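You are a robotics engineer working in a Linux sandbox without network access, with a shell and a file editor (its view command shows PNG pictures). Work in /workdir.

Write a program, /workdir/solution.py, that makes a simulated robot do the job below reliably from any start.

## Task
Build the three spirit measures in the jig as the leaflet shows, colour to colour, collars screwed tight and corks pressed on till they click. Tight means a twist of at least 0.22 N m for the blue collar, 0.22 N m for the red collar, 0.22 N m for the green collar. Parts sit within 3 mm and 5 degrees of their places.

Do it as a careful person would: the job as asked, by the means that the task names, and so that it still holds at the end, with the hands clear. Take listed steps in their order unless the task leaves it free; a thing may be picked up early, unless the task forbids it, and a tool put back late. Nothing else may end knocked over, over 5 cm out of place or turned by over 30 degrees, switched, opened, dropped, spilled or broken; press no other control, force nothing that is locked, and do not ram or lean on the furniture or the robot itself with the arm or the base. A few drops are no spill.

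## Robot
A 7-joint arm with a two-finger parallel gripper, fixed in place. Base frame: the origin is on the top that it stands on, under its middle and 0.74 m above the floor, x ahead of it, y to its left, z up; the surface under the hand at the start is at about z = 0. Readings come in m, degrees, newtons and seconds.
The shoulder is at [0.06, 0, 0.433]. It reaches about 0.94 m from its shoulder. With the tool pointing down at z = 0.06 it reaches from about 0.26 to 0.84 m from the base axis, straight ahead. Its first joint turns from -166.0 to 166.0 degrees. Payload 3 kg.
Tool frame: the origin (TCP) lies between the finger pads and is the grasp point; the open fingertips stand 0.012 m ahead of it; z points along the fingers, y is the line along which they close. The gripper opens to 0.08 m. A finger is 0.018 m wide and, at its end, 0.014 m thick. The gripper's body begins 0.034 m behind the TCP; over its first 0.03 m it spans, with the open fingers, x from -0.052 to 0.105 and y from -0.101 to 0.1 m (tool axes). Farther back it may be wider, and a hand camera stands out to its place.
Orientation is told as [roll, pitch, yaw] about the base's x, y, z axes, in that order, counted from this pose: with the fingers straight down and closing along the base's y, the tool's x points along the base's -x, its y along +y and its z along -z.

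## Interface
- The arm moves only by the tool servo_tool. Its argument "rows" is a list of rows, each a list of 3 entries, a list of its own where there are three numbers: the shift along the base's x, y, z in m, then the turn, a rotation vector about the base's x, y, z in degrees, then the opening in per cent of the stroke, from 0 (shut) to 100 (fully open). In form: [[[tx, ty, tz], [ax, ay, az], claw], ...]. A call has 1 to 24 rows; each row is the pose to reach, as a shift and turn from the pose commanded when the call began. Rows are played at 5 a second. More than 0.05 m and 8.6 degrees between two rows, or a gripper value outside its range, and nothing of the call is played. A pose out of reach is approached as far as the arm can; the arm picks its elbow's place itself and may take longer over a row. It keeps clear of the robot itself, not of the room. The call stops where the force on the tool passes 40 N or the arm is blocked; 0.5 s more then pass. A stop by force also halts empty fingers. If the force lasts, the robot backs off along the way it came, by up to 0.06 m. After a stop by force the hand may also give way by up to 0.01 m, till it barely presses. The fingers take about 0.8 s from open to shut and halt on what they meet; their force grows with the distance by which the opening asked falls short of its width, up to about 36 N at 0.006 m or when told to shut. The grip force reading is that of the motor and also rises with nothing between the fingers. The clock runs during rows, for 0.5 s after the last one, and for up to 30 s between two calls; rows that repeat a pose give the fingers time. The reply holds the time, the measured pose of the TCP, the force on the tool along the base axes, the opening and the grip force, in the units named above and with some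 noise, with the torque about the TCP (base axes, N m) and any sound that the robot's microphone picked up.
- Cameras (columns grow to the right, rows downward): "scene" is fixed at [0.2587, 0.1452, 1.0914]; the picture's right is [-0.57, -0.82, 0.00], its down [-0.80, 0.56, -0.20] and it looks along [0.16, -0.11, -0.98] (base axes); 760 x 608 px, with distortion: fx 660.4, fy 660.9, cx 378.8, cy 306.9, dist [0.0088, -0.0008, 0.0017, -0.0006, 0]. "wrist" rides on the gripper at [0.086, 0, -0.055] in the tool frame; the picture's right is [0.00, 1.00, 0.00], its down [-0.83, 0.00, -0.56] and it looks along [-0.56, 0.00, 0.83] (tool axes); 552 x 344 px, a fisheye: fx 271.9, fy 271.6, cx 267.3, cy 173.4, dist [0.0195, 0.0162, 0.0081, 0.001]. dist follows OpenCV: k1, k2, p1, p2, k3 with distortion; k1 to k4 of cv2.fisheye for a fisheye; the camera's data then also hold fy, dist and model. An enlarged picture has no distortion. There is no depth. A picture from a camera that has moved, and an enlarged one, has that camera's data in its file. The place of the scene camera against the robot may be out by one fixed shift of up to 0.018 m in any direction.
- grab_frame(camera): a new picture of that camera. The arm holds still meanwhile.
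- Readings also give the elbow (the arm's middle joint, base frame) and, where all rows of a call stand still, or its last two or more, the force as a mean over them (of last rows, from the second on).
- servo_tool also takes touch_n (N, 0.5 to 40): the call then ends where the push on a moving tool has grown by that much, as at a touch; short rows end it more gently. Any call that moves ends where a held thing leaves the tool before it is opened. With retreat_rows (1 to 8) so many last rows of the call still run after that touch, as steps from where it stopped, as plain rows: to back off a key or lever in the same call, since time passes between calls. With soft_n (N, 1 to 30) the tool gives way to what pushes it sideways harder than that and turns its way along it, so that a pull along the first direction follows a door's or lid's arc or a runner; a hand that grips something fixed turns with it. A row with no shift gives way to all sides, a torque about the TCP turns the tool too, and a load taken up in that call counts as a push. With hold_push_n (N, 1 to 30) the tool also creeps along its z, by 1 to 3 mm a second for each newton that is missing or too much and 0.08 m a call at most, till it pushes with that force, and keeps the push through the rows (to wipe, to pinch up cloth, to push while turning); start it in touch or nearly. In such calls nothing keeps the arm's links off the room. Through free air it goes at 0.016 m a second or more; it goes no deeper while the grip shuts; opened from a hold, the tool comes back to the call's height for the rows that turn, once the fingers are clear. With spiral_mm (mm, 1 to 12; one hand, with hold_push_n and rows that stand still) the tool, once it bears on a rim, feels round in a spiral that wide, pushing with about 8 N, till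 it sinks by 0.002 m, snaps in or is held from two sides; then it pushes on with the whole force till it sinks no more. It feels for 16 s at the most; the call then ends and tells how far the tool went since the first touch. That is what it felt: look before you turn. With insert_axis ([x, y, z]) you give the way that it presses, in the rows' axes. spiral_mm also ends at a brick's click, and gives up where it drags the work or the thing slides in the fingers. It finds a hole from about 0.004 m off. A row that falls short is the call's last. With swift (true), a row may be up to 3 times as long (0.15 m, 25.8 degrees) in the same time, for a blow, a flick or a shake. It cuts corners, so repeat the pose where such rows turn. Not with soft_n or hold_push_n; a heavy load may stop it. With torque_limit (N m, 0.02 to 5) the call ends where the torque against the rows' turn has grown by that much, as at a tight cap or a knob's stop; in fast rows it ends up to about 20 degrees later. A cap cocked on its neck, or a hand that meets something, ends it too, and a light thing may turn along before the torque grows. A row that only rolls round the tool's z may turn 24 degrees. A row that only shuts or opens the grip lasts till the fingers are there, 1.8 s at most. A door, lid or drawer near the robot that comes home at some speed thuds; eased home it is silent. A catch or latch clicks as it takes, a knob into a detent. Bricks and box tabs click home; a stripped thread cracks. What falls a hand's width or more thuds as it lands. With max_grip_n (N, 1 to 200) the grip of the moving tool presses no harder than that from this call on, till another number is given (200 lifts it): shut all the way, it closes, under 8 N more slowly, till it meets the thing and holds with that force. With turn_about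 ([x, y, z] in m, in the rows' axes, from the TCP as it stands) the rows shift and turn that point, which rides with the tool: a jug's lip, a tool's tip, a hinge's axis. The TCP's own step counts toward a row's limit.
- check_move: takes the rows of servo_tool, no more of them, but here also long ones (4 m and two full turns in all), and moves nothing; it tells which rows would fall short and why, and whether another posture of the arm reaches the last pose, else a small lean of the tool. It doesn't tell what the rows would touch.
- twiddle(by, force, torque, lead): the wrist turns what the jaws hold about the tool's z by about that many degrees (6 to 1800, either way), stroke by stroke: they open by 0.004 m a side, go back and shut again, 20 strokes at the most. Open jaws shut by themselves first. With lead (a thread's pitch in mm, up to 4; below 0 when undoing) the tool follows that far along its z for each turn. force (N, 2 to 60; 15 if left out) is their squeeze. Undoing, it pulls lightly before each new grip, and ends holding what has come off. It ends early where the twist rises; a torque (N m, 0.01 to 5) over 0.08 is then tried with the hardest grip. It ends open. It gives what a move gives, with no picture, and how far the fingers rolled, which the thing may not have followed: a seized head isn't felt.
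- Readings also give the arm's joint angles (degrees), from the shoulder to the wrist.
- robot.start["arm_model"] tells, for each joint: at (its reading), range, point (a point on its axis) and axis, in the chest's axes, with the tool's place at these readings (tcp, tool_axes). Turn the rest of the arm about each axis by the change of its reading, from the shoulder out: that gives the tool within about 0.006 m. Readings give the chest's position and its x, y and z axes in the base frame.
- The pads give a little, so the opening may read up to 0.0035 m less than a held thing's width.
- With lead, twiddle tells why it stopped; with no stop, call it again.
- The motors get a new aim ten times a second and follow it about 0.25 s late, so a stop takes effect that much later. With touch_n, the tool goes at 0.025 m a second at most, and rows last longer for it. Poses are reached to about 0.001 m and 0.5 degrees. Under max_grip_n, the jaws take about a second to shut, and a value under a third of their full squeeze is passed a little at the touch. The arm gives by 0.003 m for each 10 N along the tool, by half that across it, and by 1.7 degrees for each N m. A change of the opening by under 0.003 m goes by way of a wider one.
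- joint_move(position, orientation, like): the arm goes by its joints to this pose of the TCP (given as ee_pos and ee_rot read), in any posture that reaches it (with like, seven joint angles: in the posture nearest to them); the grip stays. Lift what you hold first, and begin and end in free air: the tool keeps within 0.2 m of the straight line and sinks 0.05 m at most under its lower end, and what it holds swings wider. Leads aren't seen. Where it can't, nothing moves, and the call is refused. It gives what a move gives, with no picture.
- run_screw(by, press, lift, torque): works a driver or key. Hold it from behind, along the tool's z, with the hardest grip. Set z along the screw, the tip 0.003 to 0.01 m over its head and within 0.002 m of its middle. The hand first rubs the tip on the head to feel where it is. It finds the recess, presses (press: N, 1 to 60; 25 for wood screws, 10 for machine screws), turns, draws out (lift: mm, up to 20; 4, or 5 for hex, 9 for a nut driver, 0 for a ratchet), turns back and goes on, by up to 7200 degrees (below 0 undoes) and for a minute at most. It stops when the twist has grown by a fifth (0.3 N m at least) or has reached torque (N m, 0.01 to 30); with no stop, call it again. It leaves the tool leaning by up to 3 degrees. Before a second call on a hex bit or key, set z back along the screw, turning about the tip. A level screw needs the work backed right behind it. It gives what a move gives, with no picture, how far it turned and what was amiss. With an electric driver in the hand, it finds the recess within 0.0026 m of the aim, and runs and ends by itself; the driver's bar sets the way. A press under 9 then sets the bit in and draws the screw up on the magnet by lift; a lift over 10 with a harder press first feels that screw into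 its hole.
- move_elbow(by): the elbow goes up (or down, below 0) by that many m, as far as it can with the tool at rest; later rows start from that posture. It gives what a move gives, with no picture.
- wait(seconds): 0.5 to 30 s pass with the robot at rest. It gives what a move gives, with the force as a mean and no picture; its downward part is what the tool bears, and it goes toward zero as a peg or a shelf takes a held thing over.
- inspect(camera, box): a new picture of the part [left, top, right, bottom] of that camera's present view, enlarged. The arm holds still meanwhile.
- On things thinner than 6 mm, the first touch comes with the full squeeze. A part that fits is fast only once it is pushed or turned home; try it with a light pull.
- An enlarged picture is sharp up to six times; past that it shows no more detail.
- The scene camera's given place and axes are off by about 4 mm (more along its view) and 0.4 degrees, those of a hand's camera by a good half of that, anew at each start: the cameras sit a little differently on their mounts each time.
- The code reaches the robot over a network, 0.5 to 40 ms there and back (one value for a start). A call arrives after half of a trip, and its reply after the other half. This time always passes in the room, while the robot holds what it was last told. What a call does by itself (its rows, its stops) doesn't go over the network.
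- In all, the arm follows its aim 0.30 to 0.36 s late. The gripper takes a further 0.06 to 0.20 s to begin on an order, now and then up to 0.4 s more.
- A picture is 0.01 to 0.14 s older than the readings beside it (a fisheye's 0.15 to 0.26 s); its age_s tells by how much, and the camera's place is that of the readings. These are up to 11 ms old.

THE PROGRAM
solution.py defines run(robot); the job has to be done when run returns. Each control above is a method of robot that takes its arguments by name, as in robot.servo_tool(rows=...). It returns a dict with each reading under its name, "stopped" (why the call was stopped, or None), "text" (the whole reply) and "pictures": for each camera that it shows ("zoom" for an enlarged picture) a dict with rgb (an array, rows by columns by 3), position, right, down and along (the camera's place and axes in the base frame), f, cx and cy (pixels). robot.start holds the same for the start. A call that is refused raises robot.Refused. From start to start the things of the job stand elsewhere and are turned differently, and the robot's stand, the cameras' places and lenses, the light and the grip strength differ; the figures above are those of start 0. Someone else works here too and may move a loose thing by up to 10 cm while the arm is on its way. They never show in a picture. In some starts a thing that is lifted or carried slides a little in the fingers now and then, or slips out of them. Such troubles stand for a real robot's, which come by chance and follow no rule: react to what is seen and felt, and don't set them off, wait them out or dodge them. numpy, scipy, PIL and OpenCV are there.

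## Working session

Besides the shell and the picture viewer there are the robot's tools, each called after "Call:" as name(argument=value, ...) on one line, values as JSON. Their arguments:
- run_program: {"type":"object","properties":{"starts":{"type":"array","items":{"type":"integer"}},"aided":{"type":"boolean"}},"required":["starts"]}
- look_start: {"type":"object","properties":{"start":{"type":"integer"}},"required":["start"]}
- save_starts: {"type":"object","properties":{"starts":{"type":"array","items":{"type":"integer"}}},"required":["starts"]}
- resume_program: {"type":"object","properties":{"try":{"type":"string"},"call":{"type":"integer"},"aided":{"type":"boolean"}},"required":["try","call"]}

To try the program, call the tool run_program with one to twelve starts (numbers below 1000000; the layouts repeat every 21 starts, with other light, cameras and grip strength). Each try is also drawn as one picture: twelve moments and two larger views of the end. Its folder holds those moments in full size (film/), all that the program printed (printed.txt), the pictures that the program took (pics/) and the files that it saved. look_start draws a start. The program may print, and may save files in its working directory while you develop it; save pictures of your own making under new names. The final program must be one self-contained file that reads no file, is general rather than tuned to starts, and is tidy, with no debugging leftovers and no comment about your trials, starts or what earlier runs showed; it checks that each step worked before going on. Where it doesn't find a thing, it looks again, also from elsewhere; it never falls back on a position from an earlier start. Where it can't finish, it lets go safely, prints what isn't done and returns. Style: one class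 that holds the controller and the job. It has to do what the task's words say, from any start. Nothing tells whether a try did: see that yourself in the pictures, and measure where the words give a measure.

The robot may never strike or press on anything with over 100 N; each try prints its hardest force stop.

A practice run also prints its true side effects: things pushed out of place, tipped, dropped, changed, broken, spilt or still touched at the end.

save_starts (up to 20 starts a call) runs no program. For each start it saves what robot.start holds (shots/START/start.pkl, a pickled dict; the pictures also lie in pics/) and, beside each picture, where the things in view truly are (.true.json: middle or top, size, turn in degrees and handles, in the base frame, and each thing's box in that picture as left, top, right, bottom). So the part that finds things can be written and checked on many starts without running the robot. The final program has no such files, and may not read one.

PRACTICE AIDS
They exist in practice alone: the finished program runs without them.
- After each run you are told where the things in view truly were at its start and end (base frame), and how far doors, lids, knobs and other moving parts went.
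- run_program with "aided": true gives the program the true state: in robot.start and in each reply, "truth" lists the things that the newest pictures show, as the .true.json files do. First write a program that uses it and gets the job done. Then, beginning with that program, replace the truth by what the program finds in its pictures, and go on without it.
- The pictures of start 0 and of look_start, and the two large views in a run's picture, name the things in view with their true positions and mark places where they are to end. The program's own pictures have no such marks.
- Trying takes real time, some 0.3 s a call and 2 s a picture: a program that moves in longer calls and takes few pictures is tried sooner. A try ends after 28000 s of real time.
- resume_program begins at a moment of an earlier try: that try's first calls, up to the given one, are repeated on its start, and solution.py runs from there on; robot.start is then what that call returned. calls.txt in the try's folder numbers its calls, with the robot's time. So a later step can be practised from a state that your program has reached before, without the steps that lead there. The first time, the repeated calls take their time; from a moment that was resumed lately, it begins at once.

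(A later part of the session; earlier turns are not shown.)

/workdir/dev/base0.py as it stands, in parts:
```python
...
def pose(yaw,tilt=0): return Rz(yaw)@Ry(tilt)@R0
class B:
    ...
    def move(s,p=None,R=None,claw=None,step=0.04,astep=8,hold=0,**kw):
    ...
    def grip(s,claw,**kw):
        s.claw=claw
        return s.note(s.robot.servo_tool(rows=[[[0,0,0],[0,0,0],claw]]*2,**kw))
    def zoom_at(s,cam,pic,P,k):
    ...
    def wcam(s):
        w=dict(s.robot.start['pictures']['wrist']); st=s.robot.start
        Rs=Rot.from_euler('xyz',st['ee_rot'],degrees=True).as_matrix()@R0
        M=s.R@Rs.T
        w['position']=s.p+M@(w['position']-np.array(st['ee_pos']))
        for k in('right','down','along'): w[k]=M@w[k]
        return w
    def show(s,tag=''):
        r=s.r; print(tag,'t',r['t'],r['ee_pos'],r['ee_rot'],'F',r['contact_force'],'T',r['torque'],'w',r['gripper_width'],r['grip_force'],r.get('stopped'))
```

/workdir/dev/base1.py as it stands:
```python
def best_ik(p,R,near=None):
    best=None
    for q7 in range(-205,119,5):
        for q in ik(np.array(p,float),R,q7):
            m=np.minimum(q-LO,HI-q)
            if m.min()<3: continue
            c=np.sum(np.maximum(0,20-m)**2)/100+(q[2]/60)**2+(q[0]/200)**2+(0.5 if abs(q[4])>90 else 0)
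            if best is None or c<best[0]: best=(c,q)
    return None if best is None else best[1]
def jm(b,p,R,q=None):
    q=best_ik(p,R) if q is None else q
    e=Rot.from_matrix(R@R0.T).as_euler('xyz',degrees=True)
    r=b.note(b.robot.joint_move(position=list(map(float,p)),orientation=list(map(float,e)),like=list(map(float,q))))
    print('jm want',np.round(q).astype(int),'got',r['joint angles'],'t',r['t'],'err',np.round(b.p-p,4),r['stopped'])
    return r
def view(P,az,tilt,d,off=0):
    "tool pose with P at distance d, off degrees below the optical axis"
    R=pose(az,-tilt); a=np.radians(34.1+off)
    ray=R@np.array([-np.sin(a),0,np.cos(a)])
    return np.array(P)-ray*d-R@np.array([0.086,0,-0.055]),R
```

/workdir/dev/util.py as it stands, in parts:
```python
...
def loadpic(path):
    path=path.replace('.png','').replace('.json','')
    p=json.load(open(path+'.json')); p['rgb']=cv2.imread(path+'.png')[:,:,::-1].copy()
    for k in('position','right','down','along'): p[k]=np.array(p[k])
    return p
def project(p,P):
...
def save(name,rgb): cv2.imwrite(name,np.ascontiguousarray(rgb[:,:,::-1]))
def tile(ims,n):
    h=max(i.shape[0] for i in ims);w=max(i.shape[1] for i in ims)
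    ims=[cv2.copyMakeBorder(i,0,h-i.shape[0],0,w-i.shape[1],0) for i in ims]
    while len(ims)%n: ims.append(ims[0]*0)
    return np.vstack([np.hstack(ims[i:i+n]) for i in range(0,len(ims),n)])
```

Call:
run_program(starts=[0])

```text
start 0: the program crashed; ended at 28 s after 21 calls; force stops 0; side effects: none; picture: runs/005_start0/film.png
truly, at the start (base frame, m): blue valve body middle [0.66, 0.263, 0.075], turned 61.0 degrees; seal ring middle [0.453, -0.079, 0.004], turned 134.0 degrees; plunger middle [0.832, 0.21, 0.013], turned 18.0 degrees; sight tube middle [0.273, -0.138, 0.022], turned -71.0 degrees; red valve body middle [0.614, 0.185, 0.082], turned -105.0 degrees; seal ring middle [0.563, 0.032, 0.004], turned 152.0 degrees; plunger middle [0.503, -0.003, 0.013], turned -3.0 degrees; sight tube middle [0.332, -0.256, 0.022], turned -150.0 degrees; spacer ring middle [0.171, -0.242, 0.011], turned 8.0 degrees; green valve body middle [0.697, 0.098, 0.075], turned 35.0 degrees; seal ring middle [0.486, 0.267, 0.004], turned 146.0 degrees; plunger middle [0.412, 0.194, 0.013], turned -152.0 degrees; sight tube middle [0.294, -0.326, 0.022], turned 22.0 degrees; blue collar middle [0.313, 0.169, 0.007], turned 29.0 degrees; blue cork middle [0.422, -0.171, 0.015], turned -133.0 degrees; red collar middle [0.532, -0.127, 0.007], turned 142.0 degrees
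truly, at the end (base frame, m): blue valve body middle [0.66, 0.263, 0.075], turned 61.0 degrees; seal ring middle [0.453, -0.079, 0.004], turned 134.0 degrees; plunger middle [0.832, 0.21, 0.013], turned 18.0 degrees; sight tube middle [0.273, -0.138, 0.022], turned -71.0 degrees; red valve body middle [0.614, 0.185, 0.082], turned -105.0 degrees; seal ring middle [0.563, 0.032, 0.004], turned 152.0 degrees; plunger middle [0.503, -0.003, 0.013], turned -3.0 degrees; sight tube middle [0.332, -0.256, 0.022], turned -150.0 degrees; spacer ring middle [0.171, -0.242, 0.011], turned 8.0 degrees; green valve body middle [0.697, 0.098, 0.075], turned 35.0 degrees; seal ring middle [0.486, 0.267, 0.004], turned 146.0 degrees; plunger middle [0.412, 0.194, 0.013], turned -152.0 degrees; sight tube middle [0.294, -0.326, 0.022], turned 22.0 degrees; blue collar middle [0.313, 0.169, 0.007], turned 29.0 degrees; blue cork middle [0.422, -0.171, 0.015], turned -133.0 degrees; red collar middle [0.532, -0.127, 0.007], turned 142.0 degrees
jm want [  3   4  -4 152  22  46  20] got [2.3, 4.1, -3.6, 152.5, 21.8, 45.5, 20.2] t 2.8 err [ 0.0004 -0.     -0.0001] None
jm want [ -38    0   34  165  -40    9 -105] got [-0.5, -0.3, -3.7, 165.2, -41.4, 9.0, -103.8] t 8.5 err [0.0001 0.     0.0002] None
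jm want [ -21    7  -15  156 -144  -21   60] got [-19.8, 7.2, -17.2, 155.7, -143.2, -20.9, 58.3] t 15.2 err [-0.0003 -0.0002 -0.0002] None
jm want [ 97  20 -49 157 133 -14 -45] got [94.1, 18.2, -45.3, 158.1, 126.5, -15.1, -37.2] t 25.5 err [ 0.      0.0005 -0.0003] None
Traceback (most recent call last):
  File "solution.py", line 110, in run
    shot(C-0.095*ax,-130,5,0.2,0,[1.6,4])
    ~~~~^^^^^^^^^^^^^^^^^^^^^^^^^^^^^^^^^
  File "solution.py", line 103, in shot
    jm(b,[p[0],p[1],max(p[2],0.2)],R); b.move(p)
    ~~^^^^^^^^^^^^^^^^^^^^^^^^^^^^^^^
  File "solution.py", line 90, in jm
    r=b.note(b.robot.joint_move(position=list(map(float,p)),orientation=list(map(float,e)),like=list(map(float,q))))
             ~~~~~~~~~~~~~~~~~~^^^^^^^^^^^^^^^^^^^^^^^^^^^^^^^^^^^^^^^^^^^^^^^^^^^^^^^^^^^^^^^^^^^^^^^^^^^^^^^^^^^^
Refused: it found no way there; nothing moved
```

```bash
cd /workdir/dev; python3 -c "
from util import *
fs=sorted(glob.glob('/workdir/runs/005_start0/pics/*zoom.png'));print([f[-12:] for f in fs])
ims=[loadpic(f)['rgb'] for f in fs]
save('/tmp/m1.png',tile([ims[i] for i in (0,1,2,5,7,9)],3))"
```

```text
['003_zoom.png', '004_zoom.png', '009_zoom.png', '010_zoom.png', '015_zoom.png', '016_zoom.png', '021_zoom.png', '022_zoom.png']Traceback (most recent call last):
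  File "<string>", line 5, in <module>
    save('/tmp/m1.png',tile([ims[i] for i in (0,1,2,5,7,9)],3))
                             ~~~^^^
IndexError: list index out of range
```

View /tmp/m1.png

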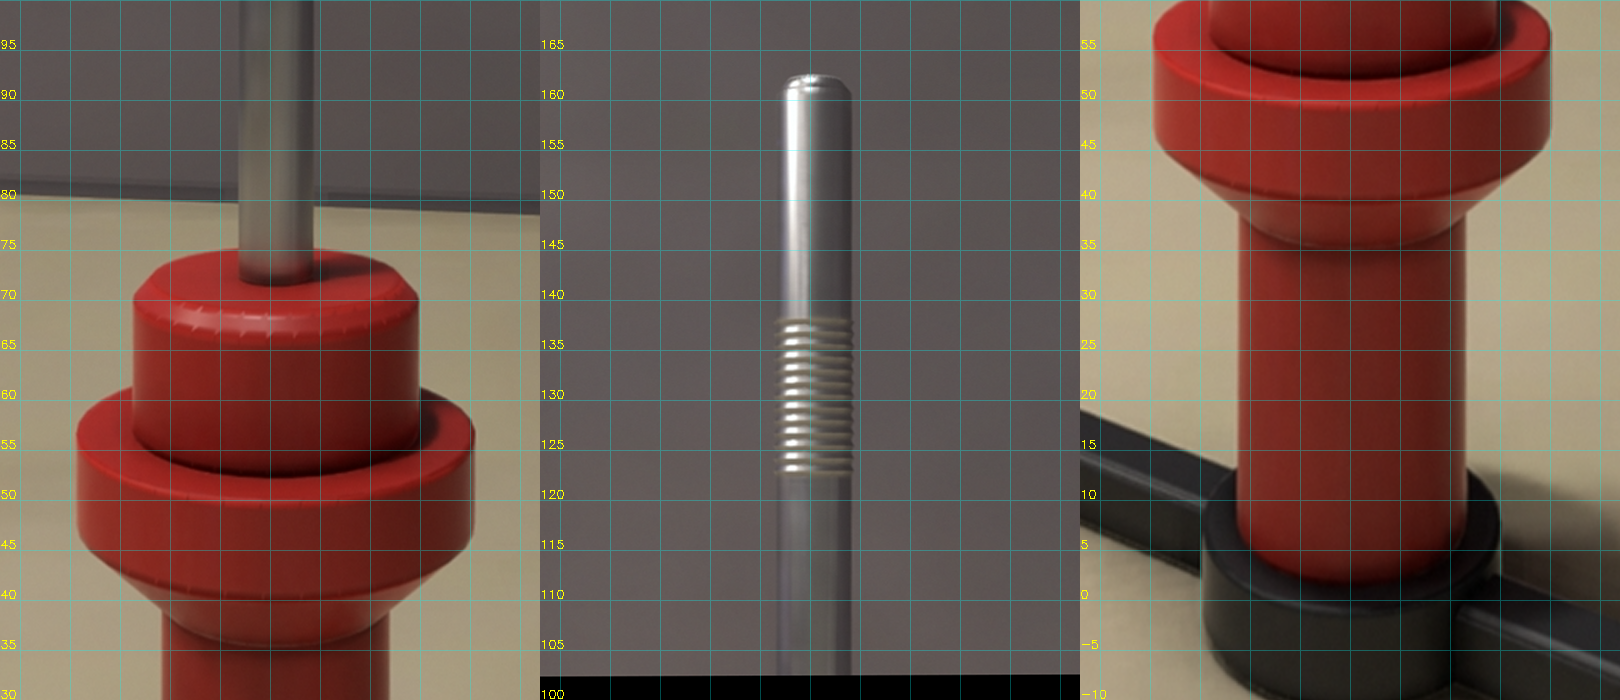

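```bash
cd /workdir/dev; python3 -c "
from util import *
fs=sorted(glob.glob('/workdir/runs/005_start0/pics/*zoom.png'))
ims=[loadpic(f)['rgb'] for f in fs]
save('/tmp/m3.png',tile([ims[i] for i in (0,1,2,4,5,7)],3))"
```

```text
(no output)
```

View /tmp/m3.png

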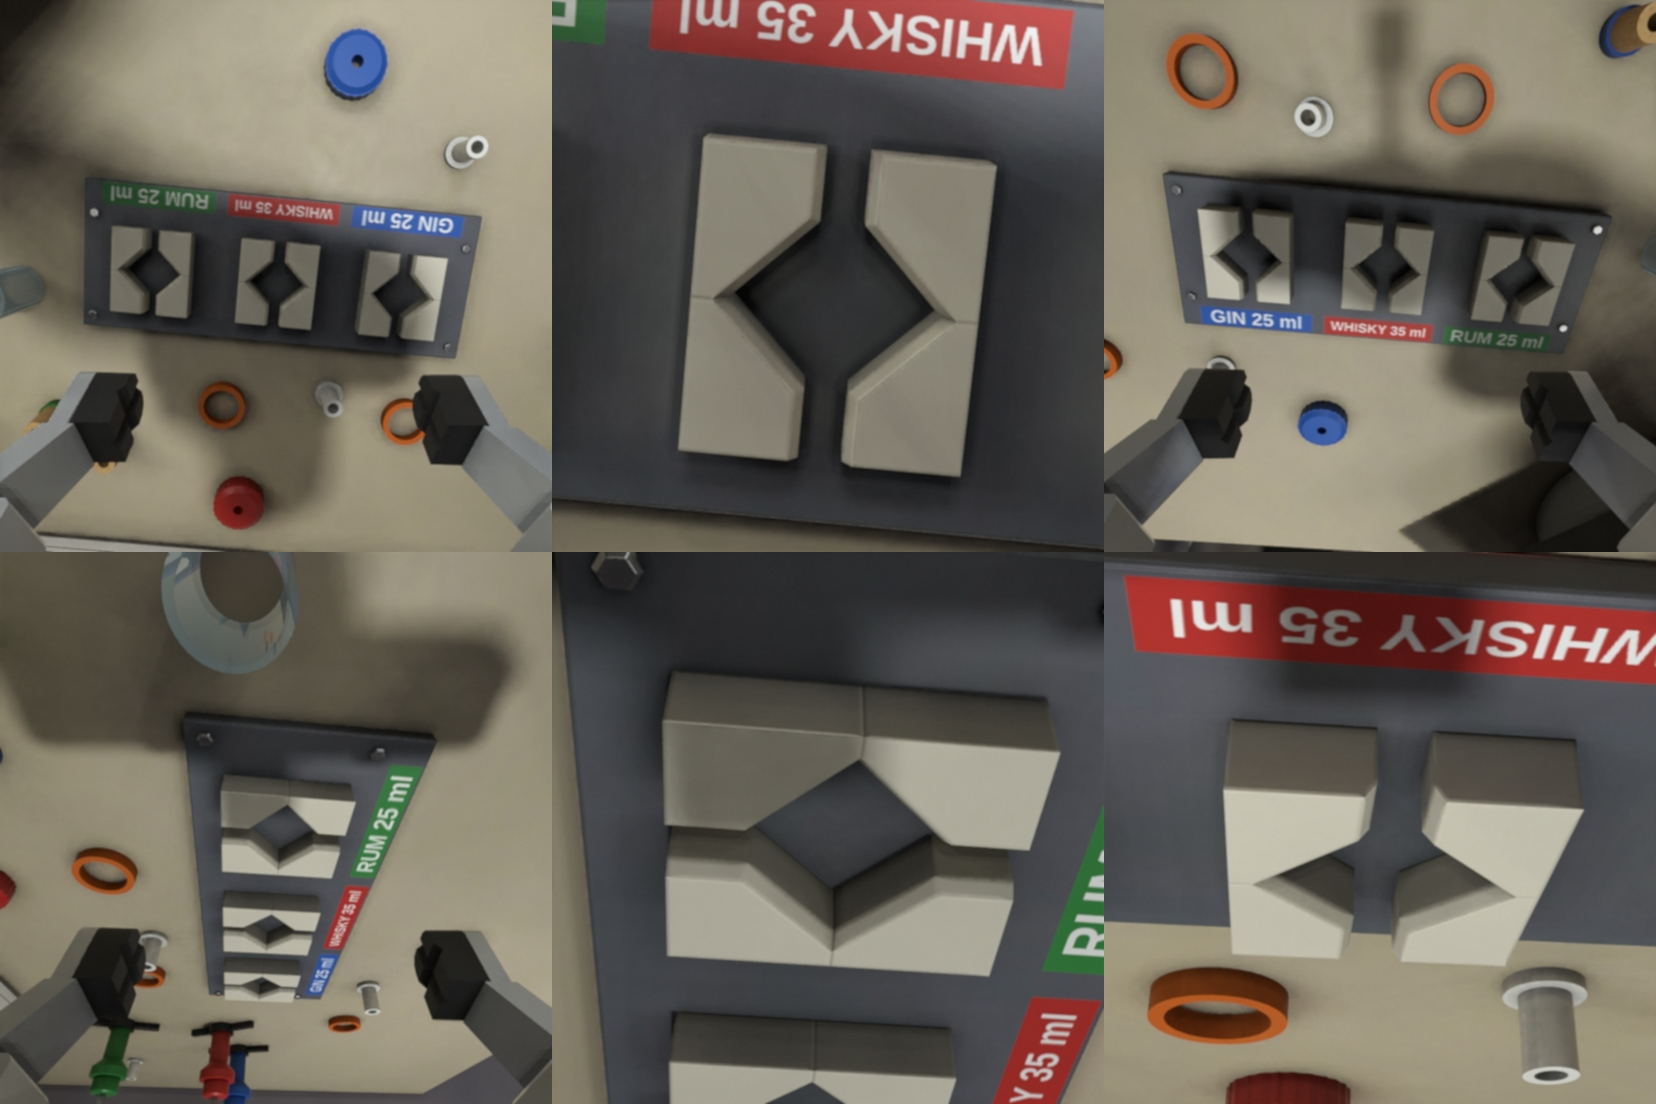

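```bash
cd /workdir/dev; cat > jigba.py <<'E'
from util import *
from scipy.optimize import least_squares
D='/workdir/runs/005_start0/pics/'
P={n:loadpic(D+n+'_zoom') for n in('003','004','009','010','015','016','021','022')}
names=['x0','x1','hy','t','pitch','bx','by','h','lx0','lx1','ly']
d0=np.array([-.064,.05,.15,.006,.095,.032,.029,.021,-.062,-.045,.043])
def pt(k,d):
    x0,x1,hy,t,pi,bx,by,h,l0,l1,ly=d
    if k[0]=='P': return [x1 if k[1]>0 else x0,hy*k[2],t]
    if k[0]=='B': return [bx*k[2],pi*k[1]+by*k[3],h]
    if k[0]=='b': return [bx*k[2],pi*k[1]+by*k[3],t]
    if k[0]=='L': return [l1 if k[2]>0 else l0,pi*k[1]+ly*k[3],t]
obs=[('003',('P',-1,-1),86,179),('003',('P',-1,1),481,217),('003',('P',1,1),456,357),('003',('P',1,-1),83,323),
('003',('B',-1,-1,-1),111,226),('003',('B',-1,-1,1),194,232),('003',('B',-1,1,1),190,317),('003',('B',-1,1,-1),111,311),
('003',('B',1,-1,-1),369,251),('003',('B',1,-1,1),447,258),('003',('B',1,1,1),433,341),('003',('B',1,1,-1),356,334),
('004',('B',0,-1,-1),152,135),('004',('B',0,-1,1),444,163),('004',('B',0,1,1),409,476),('004',('B',0,1,-1),126,451),
('004',('L',0,1,-1),97,49),('004',('L',0,1,1),513,89),('004',('L',0,-1,1),521,10),
('009',('P',1,1),60,175),('009',('P',1,-1),506,218),('009',('P',-1,-1),461,352),('009',('P',-1,1),82,322),
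('009',('B',1,1,1),94,209),('009',('B',1,-1,1),104,298),('009',('B',-1,1,-1),471,241),('009',('B',-1,-1,-1),447,323),
('015',('P',1,-1),183,168),('015',('P',-1,-1),436,190),('015',('B',-1,1,-1),221,241),('015',('B',-1,-1,-1),355,248),
('016',('B',-1,1,-1),111,167),('016',('B',-1,-1,-1),508,200),('016',('B',-1,-1,1),439,423),('016',('B',-1,1,1),115,404),('016',('b',-1,1,-1),121,120),('016',('b',-1,-1,-1),494,147),
('022',('B',0,-1,-1),120,237),('022',('B',0,-1,1),478,257),('022',('B',0,1,1),402,414),('022',('B',0,1,-1),128,401),('022',('b',0,-1,-1),127,168),('022',('b',0,-1,1),471,188),('022',('L',0,-1,-1),20,23),('022',('L',0,1,-1),32,98)]
def corr(p,m):
    A=np.c_[p['right'],p['down'],p['along']]; q=dict(p); q['position']=p['position']+A@m[:3]; A=A@Rot.from_rotvec(m[3:]).as_matrix()
    q['right'],q['down'],q['along']=A.T; return q
def res(v):
    Rj=Rot.from_euler('z',v[2]).as_matrix(); r=[]
    for n,k,a,b in obs: r+=list(project(corr(P[n],v[3:9]),Rj@pt(k,v[9:])+[v[0],v[1],0])-[a,b])
    return np.r_[r,v[3:6]/0.002,v[6:9]/0.004]
s=least_squares(res,np.r_[.395,.03,-.78,np.zeros(6),d0],x_scale=0.001,loss='soft_l1')
print(s.x[:2],np.degrees(s.x[2]),np.round(s.x[3:6]*1000,2),np.degrees(s.x[6:9]),dict(zip(names,np.round(s.x[9:]*1000,2).tolist())),np.std(s.fun))
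E
python3 jigba.py
```

```text
[0.3984728  0.02545257] -45.22540972895432 [-0.43  2.14 -0.57] [ 0.23995105 -0.12003636 -0.14098163] {'x0': -64.53, 'x1': 48.31, 'hy': 150.5, 't': 7.52, 'pitch': 94.08, 'bx': 32.03, 'by': 28.99, 'h': 21.25, 'lx0': -63.89, 'lx1': -47.93, 'ly': 42.8} 1.072095170878749
```

```bash
cd /workdir/dev; cat > vis0.py <<'E'
from types import SimpleNamespace as NS
import cv2
import numpy as np
from scipy.spatial.transform import Rotation
MM = 1e-3
UP = np.array([0.0, 0.0, 1.0])
def turn(vector): return Rotation.from_rotvec(vector).as_matrix()
def about_z(degrees): return turn(UP * np.radians(degrees))
def unit(v): return v / (np.linalg.norm(v, axis=-1, keepdims=True) + 1e-12)

def make_view(picture):
    rgb = picture["rgb"].astype(np.float32)
    return NS(eye=np.array(picture["position"], float),
              axes=np.column_stack([picture[k] for k in ("right", "down", "along")]).astype(float),
              focal=np.array([picture["f"], picture.get("fy", picture["f"])]),
              centre=np.array([picture["cx"], picture["cy"]]),
              model=picture.get("model"), dist=picture.get("dist"), size=np.array(rgb.shape[1::-1]),
              rgb=rgb, tone=cv2.GaussianBlur(np.log(rgb + 30), (0, 0), 0.8), hand=None)

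def remounted(view, mount):
    return NS(**{**vars(view), "eye": view.eye + view.axes @ mount[:3], "axes": view.axes @ turn(mount[3:])})

def project(view, points):
    x, y, z = np.moveaxis((points - view.eye) @ view.axes, -1, 0)
    k = view.dist
    if view.model == "fisheye":
        r = np.hypot(x, y) + 1e-12
        angle = np.arctan2(r, z)
        s = angle ** 2
        scale = angle * (1 + s * (k[0] + s * (k[1] + s * (k[2] + s * k[3])))) / r
        a, b = x * scale, y * scale
    else:
        a, b = x / np.maximum(z, 1e-4), y / np.maximum(z, 1e-4)
        if view.model:
            s = np.minimum(a * a + b * b, 4)
            scale = 1 + s * (k[0] + s * (k[1] + s * k[4]))
            a, b = (a * scale + 2 * k[2] * a * b + k[3] * (s + 2 * a * a),
                    b * scale + 2 * k[3] * a * b + k[2] * (s + 2 * b * b))
    return np.stack([a, b], -1) * view.focal + view.centre

def in_frame(view, uv, border=2):
    return np.all((uv > border) & (uv < view.size - 1 - border), axis=-1)

def sample(image, uv):
    flat = uv.reshape(-1, uv.shape[-2], 2).astype(np.float32)
    values = cv2.remap(image, flat, None, cv2.INTER_LINEAR, borderMode=cv2.BORDER_REPLICATE)
    return values.reshape(uv.shape[:-1] + image.shape[2:])

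def behind_boxes(points, eye, boxes):
    hidden = np.zeros(points.shape[:-1], bool)
    inverse = 1 / (eye - points + 1e-12)
    for low, high in boxes:
        a, b = (low - points) * inverse, (high - points) * inverse
        enter, leave = np.minimum(a, b).max(-1), np.maximum(a, b).min(-1)
        hidden |= (enter < leave) & (leave > 0) & (enter < 1)
    return hidden

def finger_boxes(width):
    boxes = [np.array([[-24, -102, -100], [24, 102, -33]]) * MM]
    for side in (-1, 1):
        for inner, outer, back, front, half in ((0, 16, -11, 12.5, 10), (3, 24, -22, -6, 11), (6, 30, -40, -18, 12)):
            ys = sorted(side * (width / 2 + y * MM) for y in (inner, outer))
            boxes.append(np.array([[-half * MM, ys[0], back * MM], [half * MM, ys[1], front * MM]]))
    return boxes

def behind_hand(view, points):
    if view.hand is None:
        return np.zeros(points.shape[:-1], bool)
    p, R, width = view.hand
    return behind_boxes((points - p) @ R, (view.eye - p) @ R, finger_boxes(width))

def make_shape(profile=None, boxes=(), marks=(), clear=False):
    shape = NS(profile=None, boxes=[np.array(b, float) * MM for b in boxes], clear=clear)
    lines = [np.array(m, float) * MM for m in marks]
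    for box in shape.boxes:
        for axis in range(3):
            for i in (0, 1):
                for j in (0, 1):
                    line = box.copy()
                    line[:, (axis + 1) % 3], line[:, (axis + 2) % 3] = box[i, (axis + 1) % 3], box[j, (axis + 2) % 3]
                    lines.append(line)
    shape.lines = lines
    if profile is not None:
        shape.profile = np.array(profile, float) * MM
        raster = np.zeros((1800, 260), np.uint8)
        cv2.fillPoly(raster, [np.round(np.array(profile) * 10 + 10).astype(np.int32)], 1)
        shape.solid = cv2.erode(raster, np.ones((5, 5), np.uint8)).astype(bool)
    return shape

def behind_shape(shape, points, eye):
    hidden = behind_boxes(points, eye, [b + np.array([[1], [-1]]) * 0.1 * MM for b in shape.boxes])
    if shape.profile is not None and not shape.clear:
        steps = np.cumsum(np.linspace(0.5, 3, 60)) * MM
        rays = points[:, None] + unit(eye - points)[:, None] * steps[:, None]
        r = np.clip(np.hypot(rays[..., 0], rays[..., 1]) * 1e4 + 10.5, 13, 259).astype(int)
        z = np.clip(rays[..., 2] * 1e4 + 10.5, 0, 1799).astype(int)
        hidden |= shape.solid[z, r].any(axis=1)
    return hidden

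def outline(shape, eye, spacing):
    lines, points, tangents, ids = list(shape.lines), [], [], []
    if shape.profile is not None:
        bearing, distance = np.arctan2(eye[1], eye[0]), np.hypot(eye[0], eye[1]) + 1e-9
        for (r0, z0), (r1, z1) in zip(shape.profile, np.roll(shape.profile, -1, axis=0)):
            if r0 > 0:
                a = np.linspace(0, 2 * np.pi, int(2 * np.pi * r0 / spacing) + 4, endpoint=False)
                points.append(np.column_stack([r0 * np.cos(a), r0 * np.sin(a), z0 + 0 * a]))
                tangents.append(np.column_stack([-np.sin(a), np.cos(a), 0 * a]))
            if z1 - z0 > 2.5 * MM and r0 > 0:
                cosine = (r0 + (eye[2] - z0) * (r1 - r0) / (z1 - z0)) / distance
                if abs(cosine) < 1:
                    for a in bearing + np.array([1, -1]) * np.arccos(cosine):
                        lines.append(np.array([[r * np.cos(a), r * np.sin(a), z] for r, z in ((r0, z0), (r1, z1))]))
    for start, end in lines:
        n = max(1, int(np.linalg.norm(end - start) / spacing))
        points.append(start + (end - start) * ((np.arange(n) + 0.5) / n)[:, None])
        tangents.append(np.tile(unit(end - start), (n, 1)))
    ids = np.concatenate([np.full(len(p), i) for i, p in enumerate(points)])
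    points, tangents = np.vstack(points), np.vstack(tangents)
    seen = ~behind_shape(shape, points, eye)
    outline.ids = ids[seen]
    return points[seen], tangents[seen]

def edges_in_view(view, shape, p, R, spacing, others=()):
    points, tangents = outline(shape, (view.eye - p) @ R, spacing)
    world = points @ R.T + p
    uv = project(view, world)
    along = project(view, world + tangents @ R.T * 1e-4) - uv
    seen = in_frame(view, uv) & ~behind_hand(view, world)
    for other, q, S in others:
        seen &= ~behind_shape(other, (world - q) @ S, (view.eye - q) @ S)
    edges_in_view.ids = outline.ids[seen]
    return points[seen], uv[seen], unit(along[seen])[:, ::-1] * [1, -1]

def edge_offsets(view, uv, normals, reach):
    offsets = np.arange(-reach - 1, reach + 1.01, 0.5)
    line = uv[:, None] + normals[:, None] * offsets[:, None]
    sideways = normals[:, None, ::-1] * [1, -1]
    tones = sum(sample(view.tone, line + s * sideways) for s in (-1.5, 0, 1.5)) / 3
    slope = np.linalg.norm(tones[:, 2:] - tones[:, :-2], axis=-1)
    left, middle, right = slope[:, :-2], slope[:, 1:-1], slope[:, 2:]
    offsets = offsets[2:-2]
    merit = np.where((middle >= left) & (middle > right), middle / (middle + 0.06), 0) * np.exp(-0.5 * (offsets / reach) ** 2)
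    rows, best = np.arange(len(uv)), merit.argmax(axis=1)
    l, m, r = left[rows, best], middle[rows, best], right[rows, best]
    found = offsets[best] + 0.25 * np.clip((r - l) / (2 * m - l - r + 1e-9), -1, 1)
    return found, np.where(merit[rows, best] > 0, m * m / (m * m + 0.025 ** 2), 0)

def fit_pose(views, shape, p, R, sigma, reaches=(10, 6, 4, 3, 2.5, 2.5), spacing=1.2 * MM, others=()):
    """sigma: 3 shifts, 3 turns (base axes), optionally 6 for the mount"""
    sigma = np.array(sigma, float)
    free = np.flatnonzero(sigma > 0)
    def placed(x):
        x = np.r_[x * sigma, np.zeros(12 - len(x))]
        return p + x[:3], turn(x[3:6]) @ R, x[6:]
    def pixels(x, seen):
        q, S, mount = placed(x)
        return np.concatenate([np.sum(project(remounted(v, mount), pts @ S.T + q) * n, axis=1) for v, pts, n in seen])
    x = np.zeros(len(sigma))
    for reach in reaches:
        q, S, mount = placed(x)
        seen, gaps, weights = [], [], []
        for view in views:
            points, uv, normals = edges_in_view(remounted(view, mount), shape, q, S, spacing, others)
            if len(points):
                gap, weight = edge_offsets(view, uv, normals, reach)
                seen.append((view, points, normals)); gaps.append(gap); weights.append(weight)
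        if not seen:
            return NS(p=p, R=R, mount=np.zeros(6), support=0.0, count=0)
        gap, weight, now = np.concatenate(gaps), np.concatenate(weights), pixels(x, seen)
        J = np.column_stack([(pixels(x + 0.01 * np.eye(len(x))[i], seen) - now) / 0.01 for i in free])
        step = np.zeros(len(free))
        for _ in range(5):
            w = weight / (1 + ((gap - J @ step) / (0.25 * reach)) ** 2) ** 2 * 0.1
            step = np.linalg.solve(J.T @ (J * w[:, None]) + np.eye(len(free)), J.T @ (w * gap) - x[free])
        x[free] += step
    q, S, mount = placed(x)
    return NS(p=q, R=S, mount=mount, support=float(np.mean(weight * (np.abs(gap - J @ step) < 1.5))), count=len(gap), rms=float(np.median(np.abs(gap - J @ step))))

def body_profile(top):
    return [(0,0),(15,0),(15,9),(11.4,9),(11.4,40),(20,48),(20,58),(14.25,58),(14.25,72),(12.3,74),(3.6,74),(3.6,top-1.3),(2.4,top),(0,top)]
BARS=[[(-4,15,0.5),(4,44,8)],[(-4,-44,0.5),(4,-15,8)]]
SHAPES={'body':make_shape(body_profile(149),BARS),'tall body':make_shape(body_profile(164),BARS),
 'seal':make_shape([(15,0),(19.5,0),(19.5,8),(15,8)]),
 'plunger':make_shape([(4.4,0),(11.4,0),(11.4,4),(7.4,4),(7.4,26),(4.4,26)]),
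 'tube':make_shape([(15.1,0),(18,0),(18,44),(15.1,44)],clear=True),
 'spacer':make_shape([(10.8,0),(14.3,0),(14.3,6),(18,6),(18,21),(10.8,21)]),
 'collar':make_shape([(4.35,0),(21.7,0),(21.7,11),(17,14),(4.35,14)]),
 'cork':make_shape([(4.4,0),(12.5,0),(12.5,8),(10.5,8),(9.2,30),(4.4,30)])}
def jig_shape(x0=-64.5,x1=48.3,hy=150.5,t=7.5,pitch=94,bx=32,by=29,h=21.3,l0=-63.9,l1=-47.9,ly=42.8):
    boxes=[[(x0,-hy,0),(x1,hy,t)]]; marks=[]
    for y in(-pitch,0,pitch):
        boxes+=[[(-bx,y-by,t),(bx,y+by,h)]]
        marks+=[[(l1,y-ly,t),(l1,y+ly,t)],[(l0,y-ly,t),(l1,y-ly,t)],[(l0,y+ly,t),(l1,y+ly,t)]]
    return make_shape(None,boxes,marks)
def draw(view,shape,p,R,spacing=1.2*MM,scale=1,im=None,others=()):
    _,uv,n=edges_in_view(view,shape,p,R,spacing,others)
    if im is None: im=cv2.resize(view.rgb.astype(np.uint8),None,fx=scale,fy=scale)
    for u in uv: cv2.circle(im,tuple(np.round((u+0.5)*scale-0.5).astype(int)),0,(255,255,0),-1)
    return im
E
cat > t1.py <<'E'
from util import *
from vis0 import *
import time
D='/workdir/runs/005_start0/pics/'
V=[make_view(loadpic(D+n+'_zoom')) for n in('003','004','009','010','015','016','021','022')]
p=np.array([0.3985,0.0255,0]);R=about_z(-45.2)
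J=jig_shape(); t=time.time()
f=fit_pose(V,J,p,R,[.005,.005,0,0,0,.02]+[.002]*3+[.005]*3,reaches=(20,12,8,6,4,3,2.5),spacing=2*MM)
print(time.time()-t,f.p,Rot.from_matrix(f.R).as_rotvec(degrees=True),f.mount[:3]*1000,np.degrees(f.mount[3:]),f.support,f.rms)
# refine dims
d=dict(x0=-64.5,x1=48.3,hy=150.5,t=7.5,pitch=94,bx=32,by=29,h=21.3,l0=-63.9,l1=-47.9,ly=42.8)
V=[remounted(v,f.mount) for v in V]
def cost(d):
    g=fit_pose(V,jig_shape(**d),f.p,f.R,[.005,.005,0,0,0,.02]+[.002]*3+[.005]*3,reaches=(4,3,2.5,2.5),spacing=2*MM)
    c=0
    for v in V:
        v=remounted(v,g.mount); _,uv,n=edges_in_view(v,jig_shape(**d),g.p,g.R,1*MM); gap,w=edge_offsets(v,uv,n,3); c+=np.mean(w*np.exp(-gap**2/2/0.7**2))
    return c,g
best,g=cost(d)
for st in(0.5,0.25,0.25,0.12):
    for k in d:
        for s in(st,-st):
            while True:
                e=dict(d);e[k]+=s;c,h=cost(e)
                if c>best: best,d,g=c,e,h
                else: break
    print(best,{k:round(v,2) for k,v in d.items()},g.p,g.mount[:3]*1000,np.degrees(g.mount[3:]),g.rms)
save('/tmp/m1.png',tile([draw(remounted(V[i],g.mount),jig_shape(**d),g.p,g.R,2*MM) for i in(0,1,2,4,5,7)],3))
E
time python3 t1.py
```

```text
0.8948638439178467 [0.39840001 0.0254796  0.        ] [  0.          0.        -45.2737019] [-0.60952712  2.84187555  0.75130308] [ 0.4157089   0.02467769 -0.33864812] 0.7476312518119812 0.5916147525664563
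4.478716730430903 {'x0': -64.0, 'x1': 49.3, 'hy': 150.5, 't': 7.5, 'pitch': 94.5, 'bx': 32, 'by': 29, 'h': 20.8, 'l0': -61.4, 'l1': -47.9, 'ly': 42.3} [0.39832515 0.0255483  0.        ] [-0.48774489 -0.16790913 -0.31466474] [-0.0107058   0.08200358 -0.07303803] 0.4880303652155553
4.802601749527924 {'x0': -63.75, 'x1': 49.3, 'hy': 150.5, 't': 7.25, 'pitch': 94.0, 'bx': 32, 'by': 28.75, 'h': 21.05, 'l0': -61.4, 'l1': -47.9, 'ly': 42.3} [0.39830576 0.02555544 0.        ] [-0.17932875 -0.7291354   0.07220401] [-0.11264279  0.01684075 -0.03742281] 0.5098847233507142
4.802601749527924 {'x0': -63.75, 'x1': 49.3, 'hy': 150.5, 't': 7.25, 'pitch': 94.0, 'bx': 32, 'by': 28.75, 'h': 21.05, 'l0': -61.4, 'l1': -47.9, 'ly': 42.3} [0.39830576 0.02555544 0.        ] [-0.17932875 -0.7291354   0.07220401] [-0.11264279  0.01684075 -0.03742281] 0.5098847233507142
4.87275474853518 {'x0': -63.75, 'x1': 49.3, 'hy': 150.5, 't': 7.25, 'pitch': 94.0, 'bx': 32, 'by': 28.87, 'h': 20.93, 'l0': -61.16, 'l1': -47.9, 'ly': 42.42} [0.39828842 0.02555102 0.        ] [-0.24345098 -0.81109501  0.05017481] [-0.12617493  0.02881468 -0.04267478] 0.4832769200691321
real	1m7.807s
user	1m6.570s
sys	0m0.336s
```

View /tmp/m1.png

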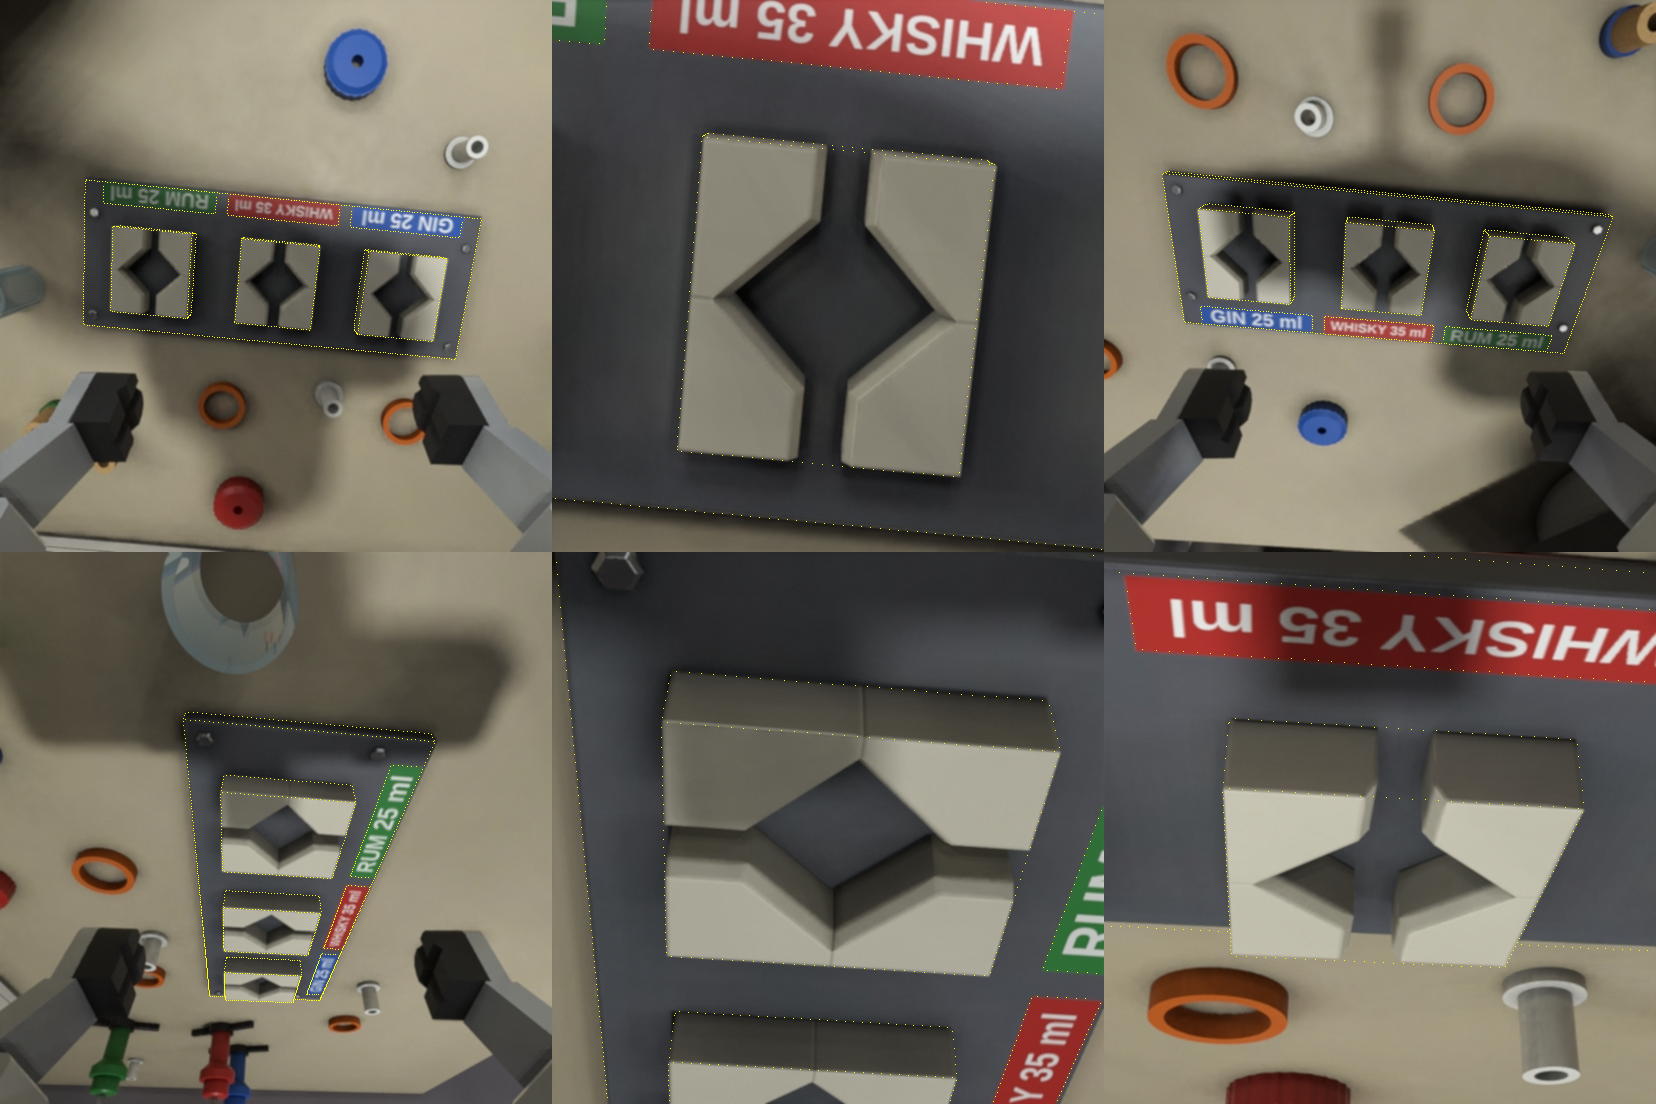

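```bash
cd /workdir/dev; cat > base2.py <<'E'
MOUNT=np.r_[np.array([-0.85,2.03,0.80])*MM,np.radians([0.29,0.053,-0.38])]
JIG=jig_shape(-63.75,49.3,150.5,7.25,94,32,28.9,20.9,-61.2,-47.9,42.4)
JP=np.array([0.3983,0.02555,0]); JY=-45.2
def shoot(b,P,k):
    v=remounted(make_view(b.zoom_at('wrist',b.wcam(),P,k)),MOUNT); v.hand=(b.p.copy(),b.R.copy(),b.r['gripper_width']); return v
cnt=[0]
def fit(b,v,name,p,R,sig,tag='',**k):
    f=fit_pose([v],SHAPES[name],np.array(p,float),R,sig,reaches=(25,16,10,6,4,3,2.5),**k)
    cnt[0]+=1; cv2.imwrite(f'fit{cnt[0]:02d}_{name}.png',draw(v,SHAPES[name],f.p,f.R)[:,:,::-1])
    print('  fit',cnt[0],tag,name,np.round(f.p*1000,2),'d',np.round((f.p-p)*1000,2),'rot',np.round(Rot.from_matrix(f.R).as_rotvec(degrees=True),2),'sup %.2f'%f.support)
    return f
def pick(b,name,xy,h,gz,yaw,R=np.eye(3),k=3):
    P=np.r_[xy,0]; z=b.p[2]
    b.move([xy[0],xy[1],z],pose(yaw),claw=80); b.move([xy[0],xy[1],h+0.04],hold=2)
    f=fit(b,shoot(b,P+[0,0,min(h/2,0.04)],k),name,P,R,[.003,.003,0,0,0,.05 if 'body' in name else 0],'table')
    b.move(f.p+[0,0,h+0.02]); b.move(f.p+[0,0,gz],step=0.02,hold=1); b.show('down')
    b.grip(0); b.show('shut')
    off=b.R.T@(f.p-b.p); Rr=b.R.T@f.R
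    b.move(b.p+[0,0,0.03],hold=2); b.show('lift')
    return off,Rr
def inhand(b,name,off,Rr,h,k=2.2):
    p=b.p+b.R@off
    f=fit(b,shoot(b,p+[0,0,min(h/2,0.04)],k),name,p,b.R@Rr,[.002,.002,.002,.05,.05,.05 if 'body' in name else 0],'hand')
    return b.R.T@(f.p-b.p),b.R.T@f.R
def thread(b,name,xy,h,gz,yaw,S,low):
    off,Rr=pick(b,name,xy,h,gz,yaw)
    top=S[2]+0.164
    b.move([b.p[0],b.p[1],top+0.015+gz]); b.move([S[0],S[1],b.p[2]],pose(-45),hold=2)
    off,Rr=inhand(b,name,off,Rr,h)
    f=fit(b,shoot(b,S+[0,0,0.08],2.5),'tall body',S,about_z(JY+90),[.001,.001,.001,.01,.01,0],'stack')
    t=f.p+f.R@[0,0,0.164]
    b.move(t+[0,0,0.004]-b.R@off,hold=1); b.show('over')
    b.move(np.r_[(t-b.R@off)[:2],low],step=0.005,touch_n=3); b.show('in')
    return off
def check(b,name,S,z):
    b.move([S[0],S[1],S[2]+0.20],hold=2)
    fit(b,shoot(b,S+[0,0,z+0.01],3.5),name,S+[0,0,z],np.eye(3),[.001,.001,.003,.05,.05,0],'seated')
E
cat vis0.py base0.py kin_body.py base1.py base2.py - > ../solution.py <<'E'
def run(robot):
    b=B(robot)
    b.move([0.45,0.0,0.33]); b.move([0.55,0.15,0.25],pose(-15))
    off,Rr=pick(b,'tall body',(0.614,0.185),0.164,0.14,-15,about_z(-105),2.2)
    off,Rr=inhand(b,'tall body',off,Rr,0.164)
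    yaw=np.degrees(np.arctan2(*(b.R@Rr)[1::-1,0])); R=about_z(JY-90-yaw)@b.R
    b.move(b.p+[0,0,0.03]); b.move(JP+[0,0,0.06]-R@off,R); b.move(JP+[0,0,0.025]-R@off,hold=1)
    b.move(JP+[0,0,0.002]-R@off,step=0.004,touch_n=3); b.show('placed'); print('foot z',(b.p+b.R@off))
    b.grip(50); S=JP+[0,0,0.0075]
    check(b,'tall body',S,0)
    thread(b,'seal',(0.453,-0.079),0.008,0.0135,0,S,0.13); b.move(b.p+[0,0,0.002]); r=b.grip(65); print(r['text'][-200:]); check(b,'seal',S,0.058)
    thread(b,'plunger',(0.503,-0.003),0.026,0.028,-45,S,0.13); b.move(b.p+[0,0,0.002]); r=b.grip(40); check(b,'plunger',S,0.074)
    thread(b,'tube',(0.332,-0.256),0.044,0.046,-45,S,0.13); b.move(b.p+[0,0,0.002]); r=b.grip(65); check(b,'tube',S,0.066)
E
```

```text
(no output)
```

Call:
run_program(starts=[0])

```text
start 0: the program ran to its end; ended at 91 s after 68 calls; force stops 0; side effects: none; picture: runs/006_start0/film.png
truly, at the start (base frame, m): blue valve body middle [0.66, 0.263, 0.075], turned 61.0 degrees; seal ring middle [0.453, -0.079, 0.004], turned 134.0 degrees; plunger middle [0.832, 0.21, 0.013], turned 18.0 degrees; sight tube middle [0.273, -0.138, 0.022], turned -71.0 degrees; red valve body middle [0.614, 0.185, 0.082], turned -105.0 degrees; seal ring middle [0.563, 0.032, 0.004], turned 152.0 degrees; plunger middle [0.503, -0.003, 0.013], turned -3.0 degrees; sight tube middle [0.332, -0.256, 0.022], turned -150.0 degrees; spacer ring middle [0.171, -0.242, 0.011], turned 8.0 degrees; green valve body middle [0.697, 0.098, 0.075], turned 35.0 degrees; seal ring middle [0.486, 0.267, 0.004], turned 146.0 degrees; plunger middle [0.412, 0.194, 0.013], turned -152.0 degrees; sight tube middle [0.294, -0.326, 0.022], turned 22.0 degrees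; blue collar middle [0.313, 0.169, 0.007], turned 29.0 degrees; blue cork middle [0.422, -0.171, 0.015], turned -133.0 degrees; red collar middle [0.532, -0.127, 0.007], turned 142.0 degrees
truly, at the end (base frame, m): blue valve body middle [0.66, 0.263, 0.075], turned 61.0 degrees; seal ring middle [0.399, 0.024, 0.078], turned 94.0 degrees; plunger middle [0.832, 0.21, 0.013], turned 18.0 degrees; sight tube middle [0.273, -0.138, 0.022], turned -71.0 degrees; red valve body middle [0.4, 0.024, 0.09], turned -135.0 degrees; seal ring middle [0.563, 0.032, 0.004], turned 152.0 degrees; plunger middle [0.4, 0.024, 0.095], turned -5.0 degrees; sight tube middle [0.394, 0.026, 0.106], turned -144.0 degrees; spacer ring middle [0.171, -0.242, 0.011], turned 8.0 degrees; green valve body middle [0.697, 0.098, 0.075], turned 35.0 degrees; seal ring middle [0.486, 0.267, 0.004], turned 146.0 degrees; plunger middle [0.412, 0.194, 0.013], turned -152.0 degrees; sight tube middle [0.294, -0.326, 0.022], turned 22.0 degrees; blue collar middle [0.313, 0.169, 0.007], turned 29.0 degrees; blue cork middle [0.422, -0.171, 0.015], turned -133.0 degrees; red collar middle [0.532, -0.127, 0.007], turned 142.0 degrees
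] d [-1.51  1.18  0.  ] rot [0. 0. 0.] sup 0.81
down t 49.9 [0.5008, -0.0025, 0.027] [-0.2, -0.2, -45.2] F [-0.5, -0.2, 0.5] T [0.02, -0.02, -0.03] w 0.0637 0.0 None
shut t 51.5 [0.5007, -0.0024, 0.027] [-0.2, -0.2, -45.2] F [0.4, -0.8, 0.4] T [0.0, -0.04, -0.01] w 0.014 35.5 None
lift t 52.9 [0.5014, -0.002, 0.057] [-0.1, 0.0, -45.3] F [-0.3, 0.2, 0.1] T [-0.02, 0.0, -0.01] w 0.014 35.7 None
  fit 9 hand plunger [401.7   23.48 187.52] d [ 0.25 -1.61 -0.79] rot [ 0.05 -0.41  0.5 ] sup 0.80
  fit 10 stack tall body [398.97  25.1    7.51] d [ 0.67 -0.45  0.01] rot [ 0.08  0.09 44.8 ] sup 0.69
over t 57.6 [0.3981, 0.0253, 0.2035] [-0.1, 0.0, -44.7] F [0.5, 0.1, -0.4] T [-0.01, -0.02, 0.0] w 0.014 36.0 None
STOP stopped in row 15: the force on the tool changed by as much as was asked; the commanded pose now lies on the row's line, as far along as the tool got
in t 61.4 [0.3978, 0.0253, 0.1384] [0.1, -0.1, -44.8] F [0.1, 0.5, 2.0] T [-0.03, 0.01, 0.01] w 0.014 36.1 stopped in row 15: the force on the tool changed by as much as was asked; the commanded pose now lies on the row's line, as far along as the tool got
  fit 11 seated plunger [398.79  25.51  82.93] d [ 0.49 -0.04  1.43] rot [-0.23  0.17  0.  ] sup 0.82
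  fit 12 table tube [ 331.23 -255.45    0.  ] d [-0.77  0.55  0.  ] rot [0. 0. 0.] sup 0.45
down t 72.5 [0.3306, -0.2557, 0.0466] [0.0, 0.0, -45.0] F [0.8, -0.4, 0.6] T [-0.02, 0.05, -0.01] w 0.0642 0.1 None
shut t 74.7 [0.3306, -0.2556, 0.0467] [0.0, 0.0, -45.0] F [0.1, 0.4, 0.8] T [0.03, 0.0, 0.02] w 0.0345 36.3 None
lift t 76.0 [0.3301, -0.2558, 0.0776] [0.0, 0.0, -45.0] F [-0.2, -1.0, 0.7] T [-0.04, -0.02, 0.06] w 0.0345 35.5 None
  fit 13 hand tube [402.3   19.54 182.5 ] d [ 0.31 -1.37 -1.8 ] rot [ 0.09  0.4  -0.  ] sup 0.63
  fit 14 stack tall body [398.89  24.93   7.66] d [ 0.59 -0.62  0.16] rot [3.00e-02 1.20e-01 4.48e+01] sup 0.67
over t 81.9 [0.397, 0.0252, 0.2245] [0.0, 0.0, -45.0] F [0.0, 0.7, -0.5] T [0.01, 0.01, 0.01] w 0.0345 36.4 None
STOP stopped in row 19: the force on the tool changed by as much as was asked; the commanded pose now lies on the row's line, as far along as the tool got
in t 86.3 [0.3968, 0.0278, 0.1381] [0.0, -0.1, -44.9] F [-0.8, -0.2, 1.8] T [0.0, -0.03, 0.0] w 0.0345 35.8 stopped in row 19: the force on the tool changed by as much as was asked; the commanded pose now lies on the row's line, as far along as the tool got
  fit 15 seated tube [398.13  25.67  73.22] d [-0.17  0.12 -0.28] rot [ 2.58 -3.31  0.  ] sup 0.26
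```

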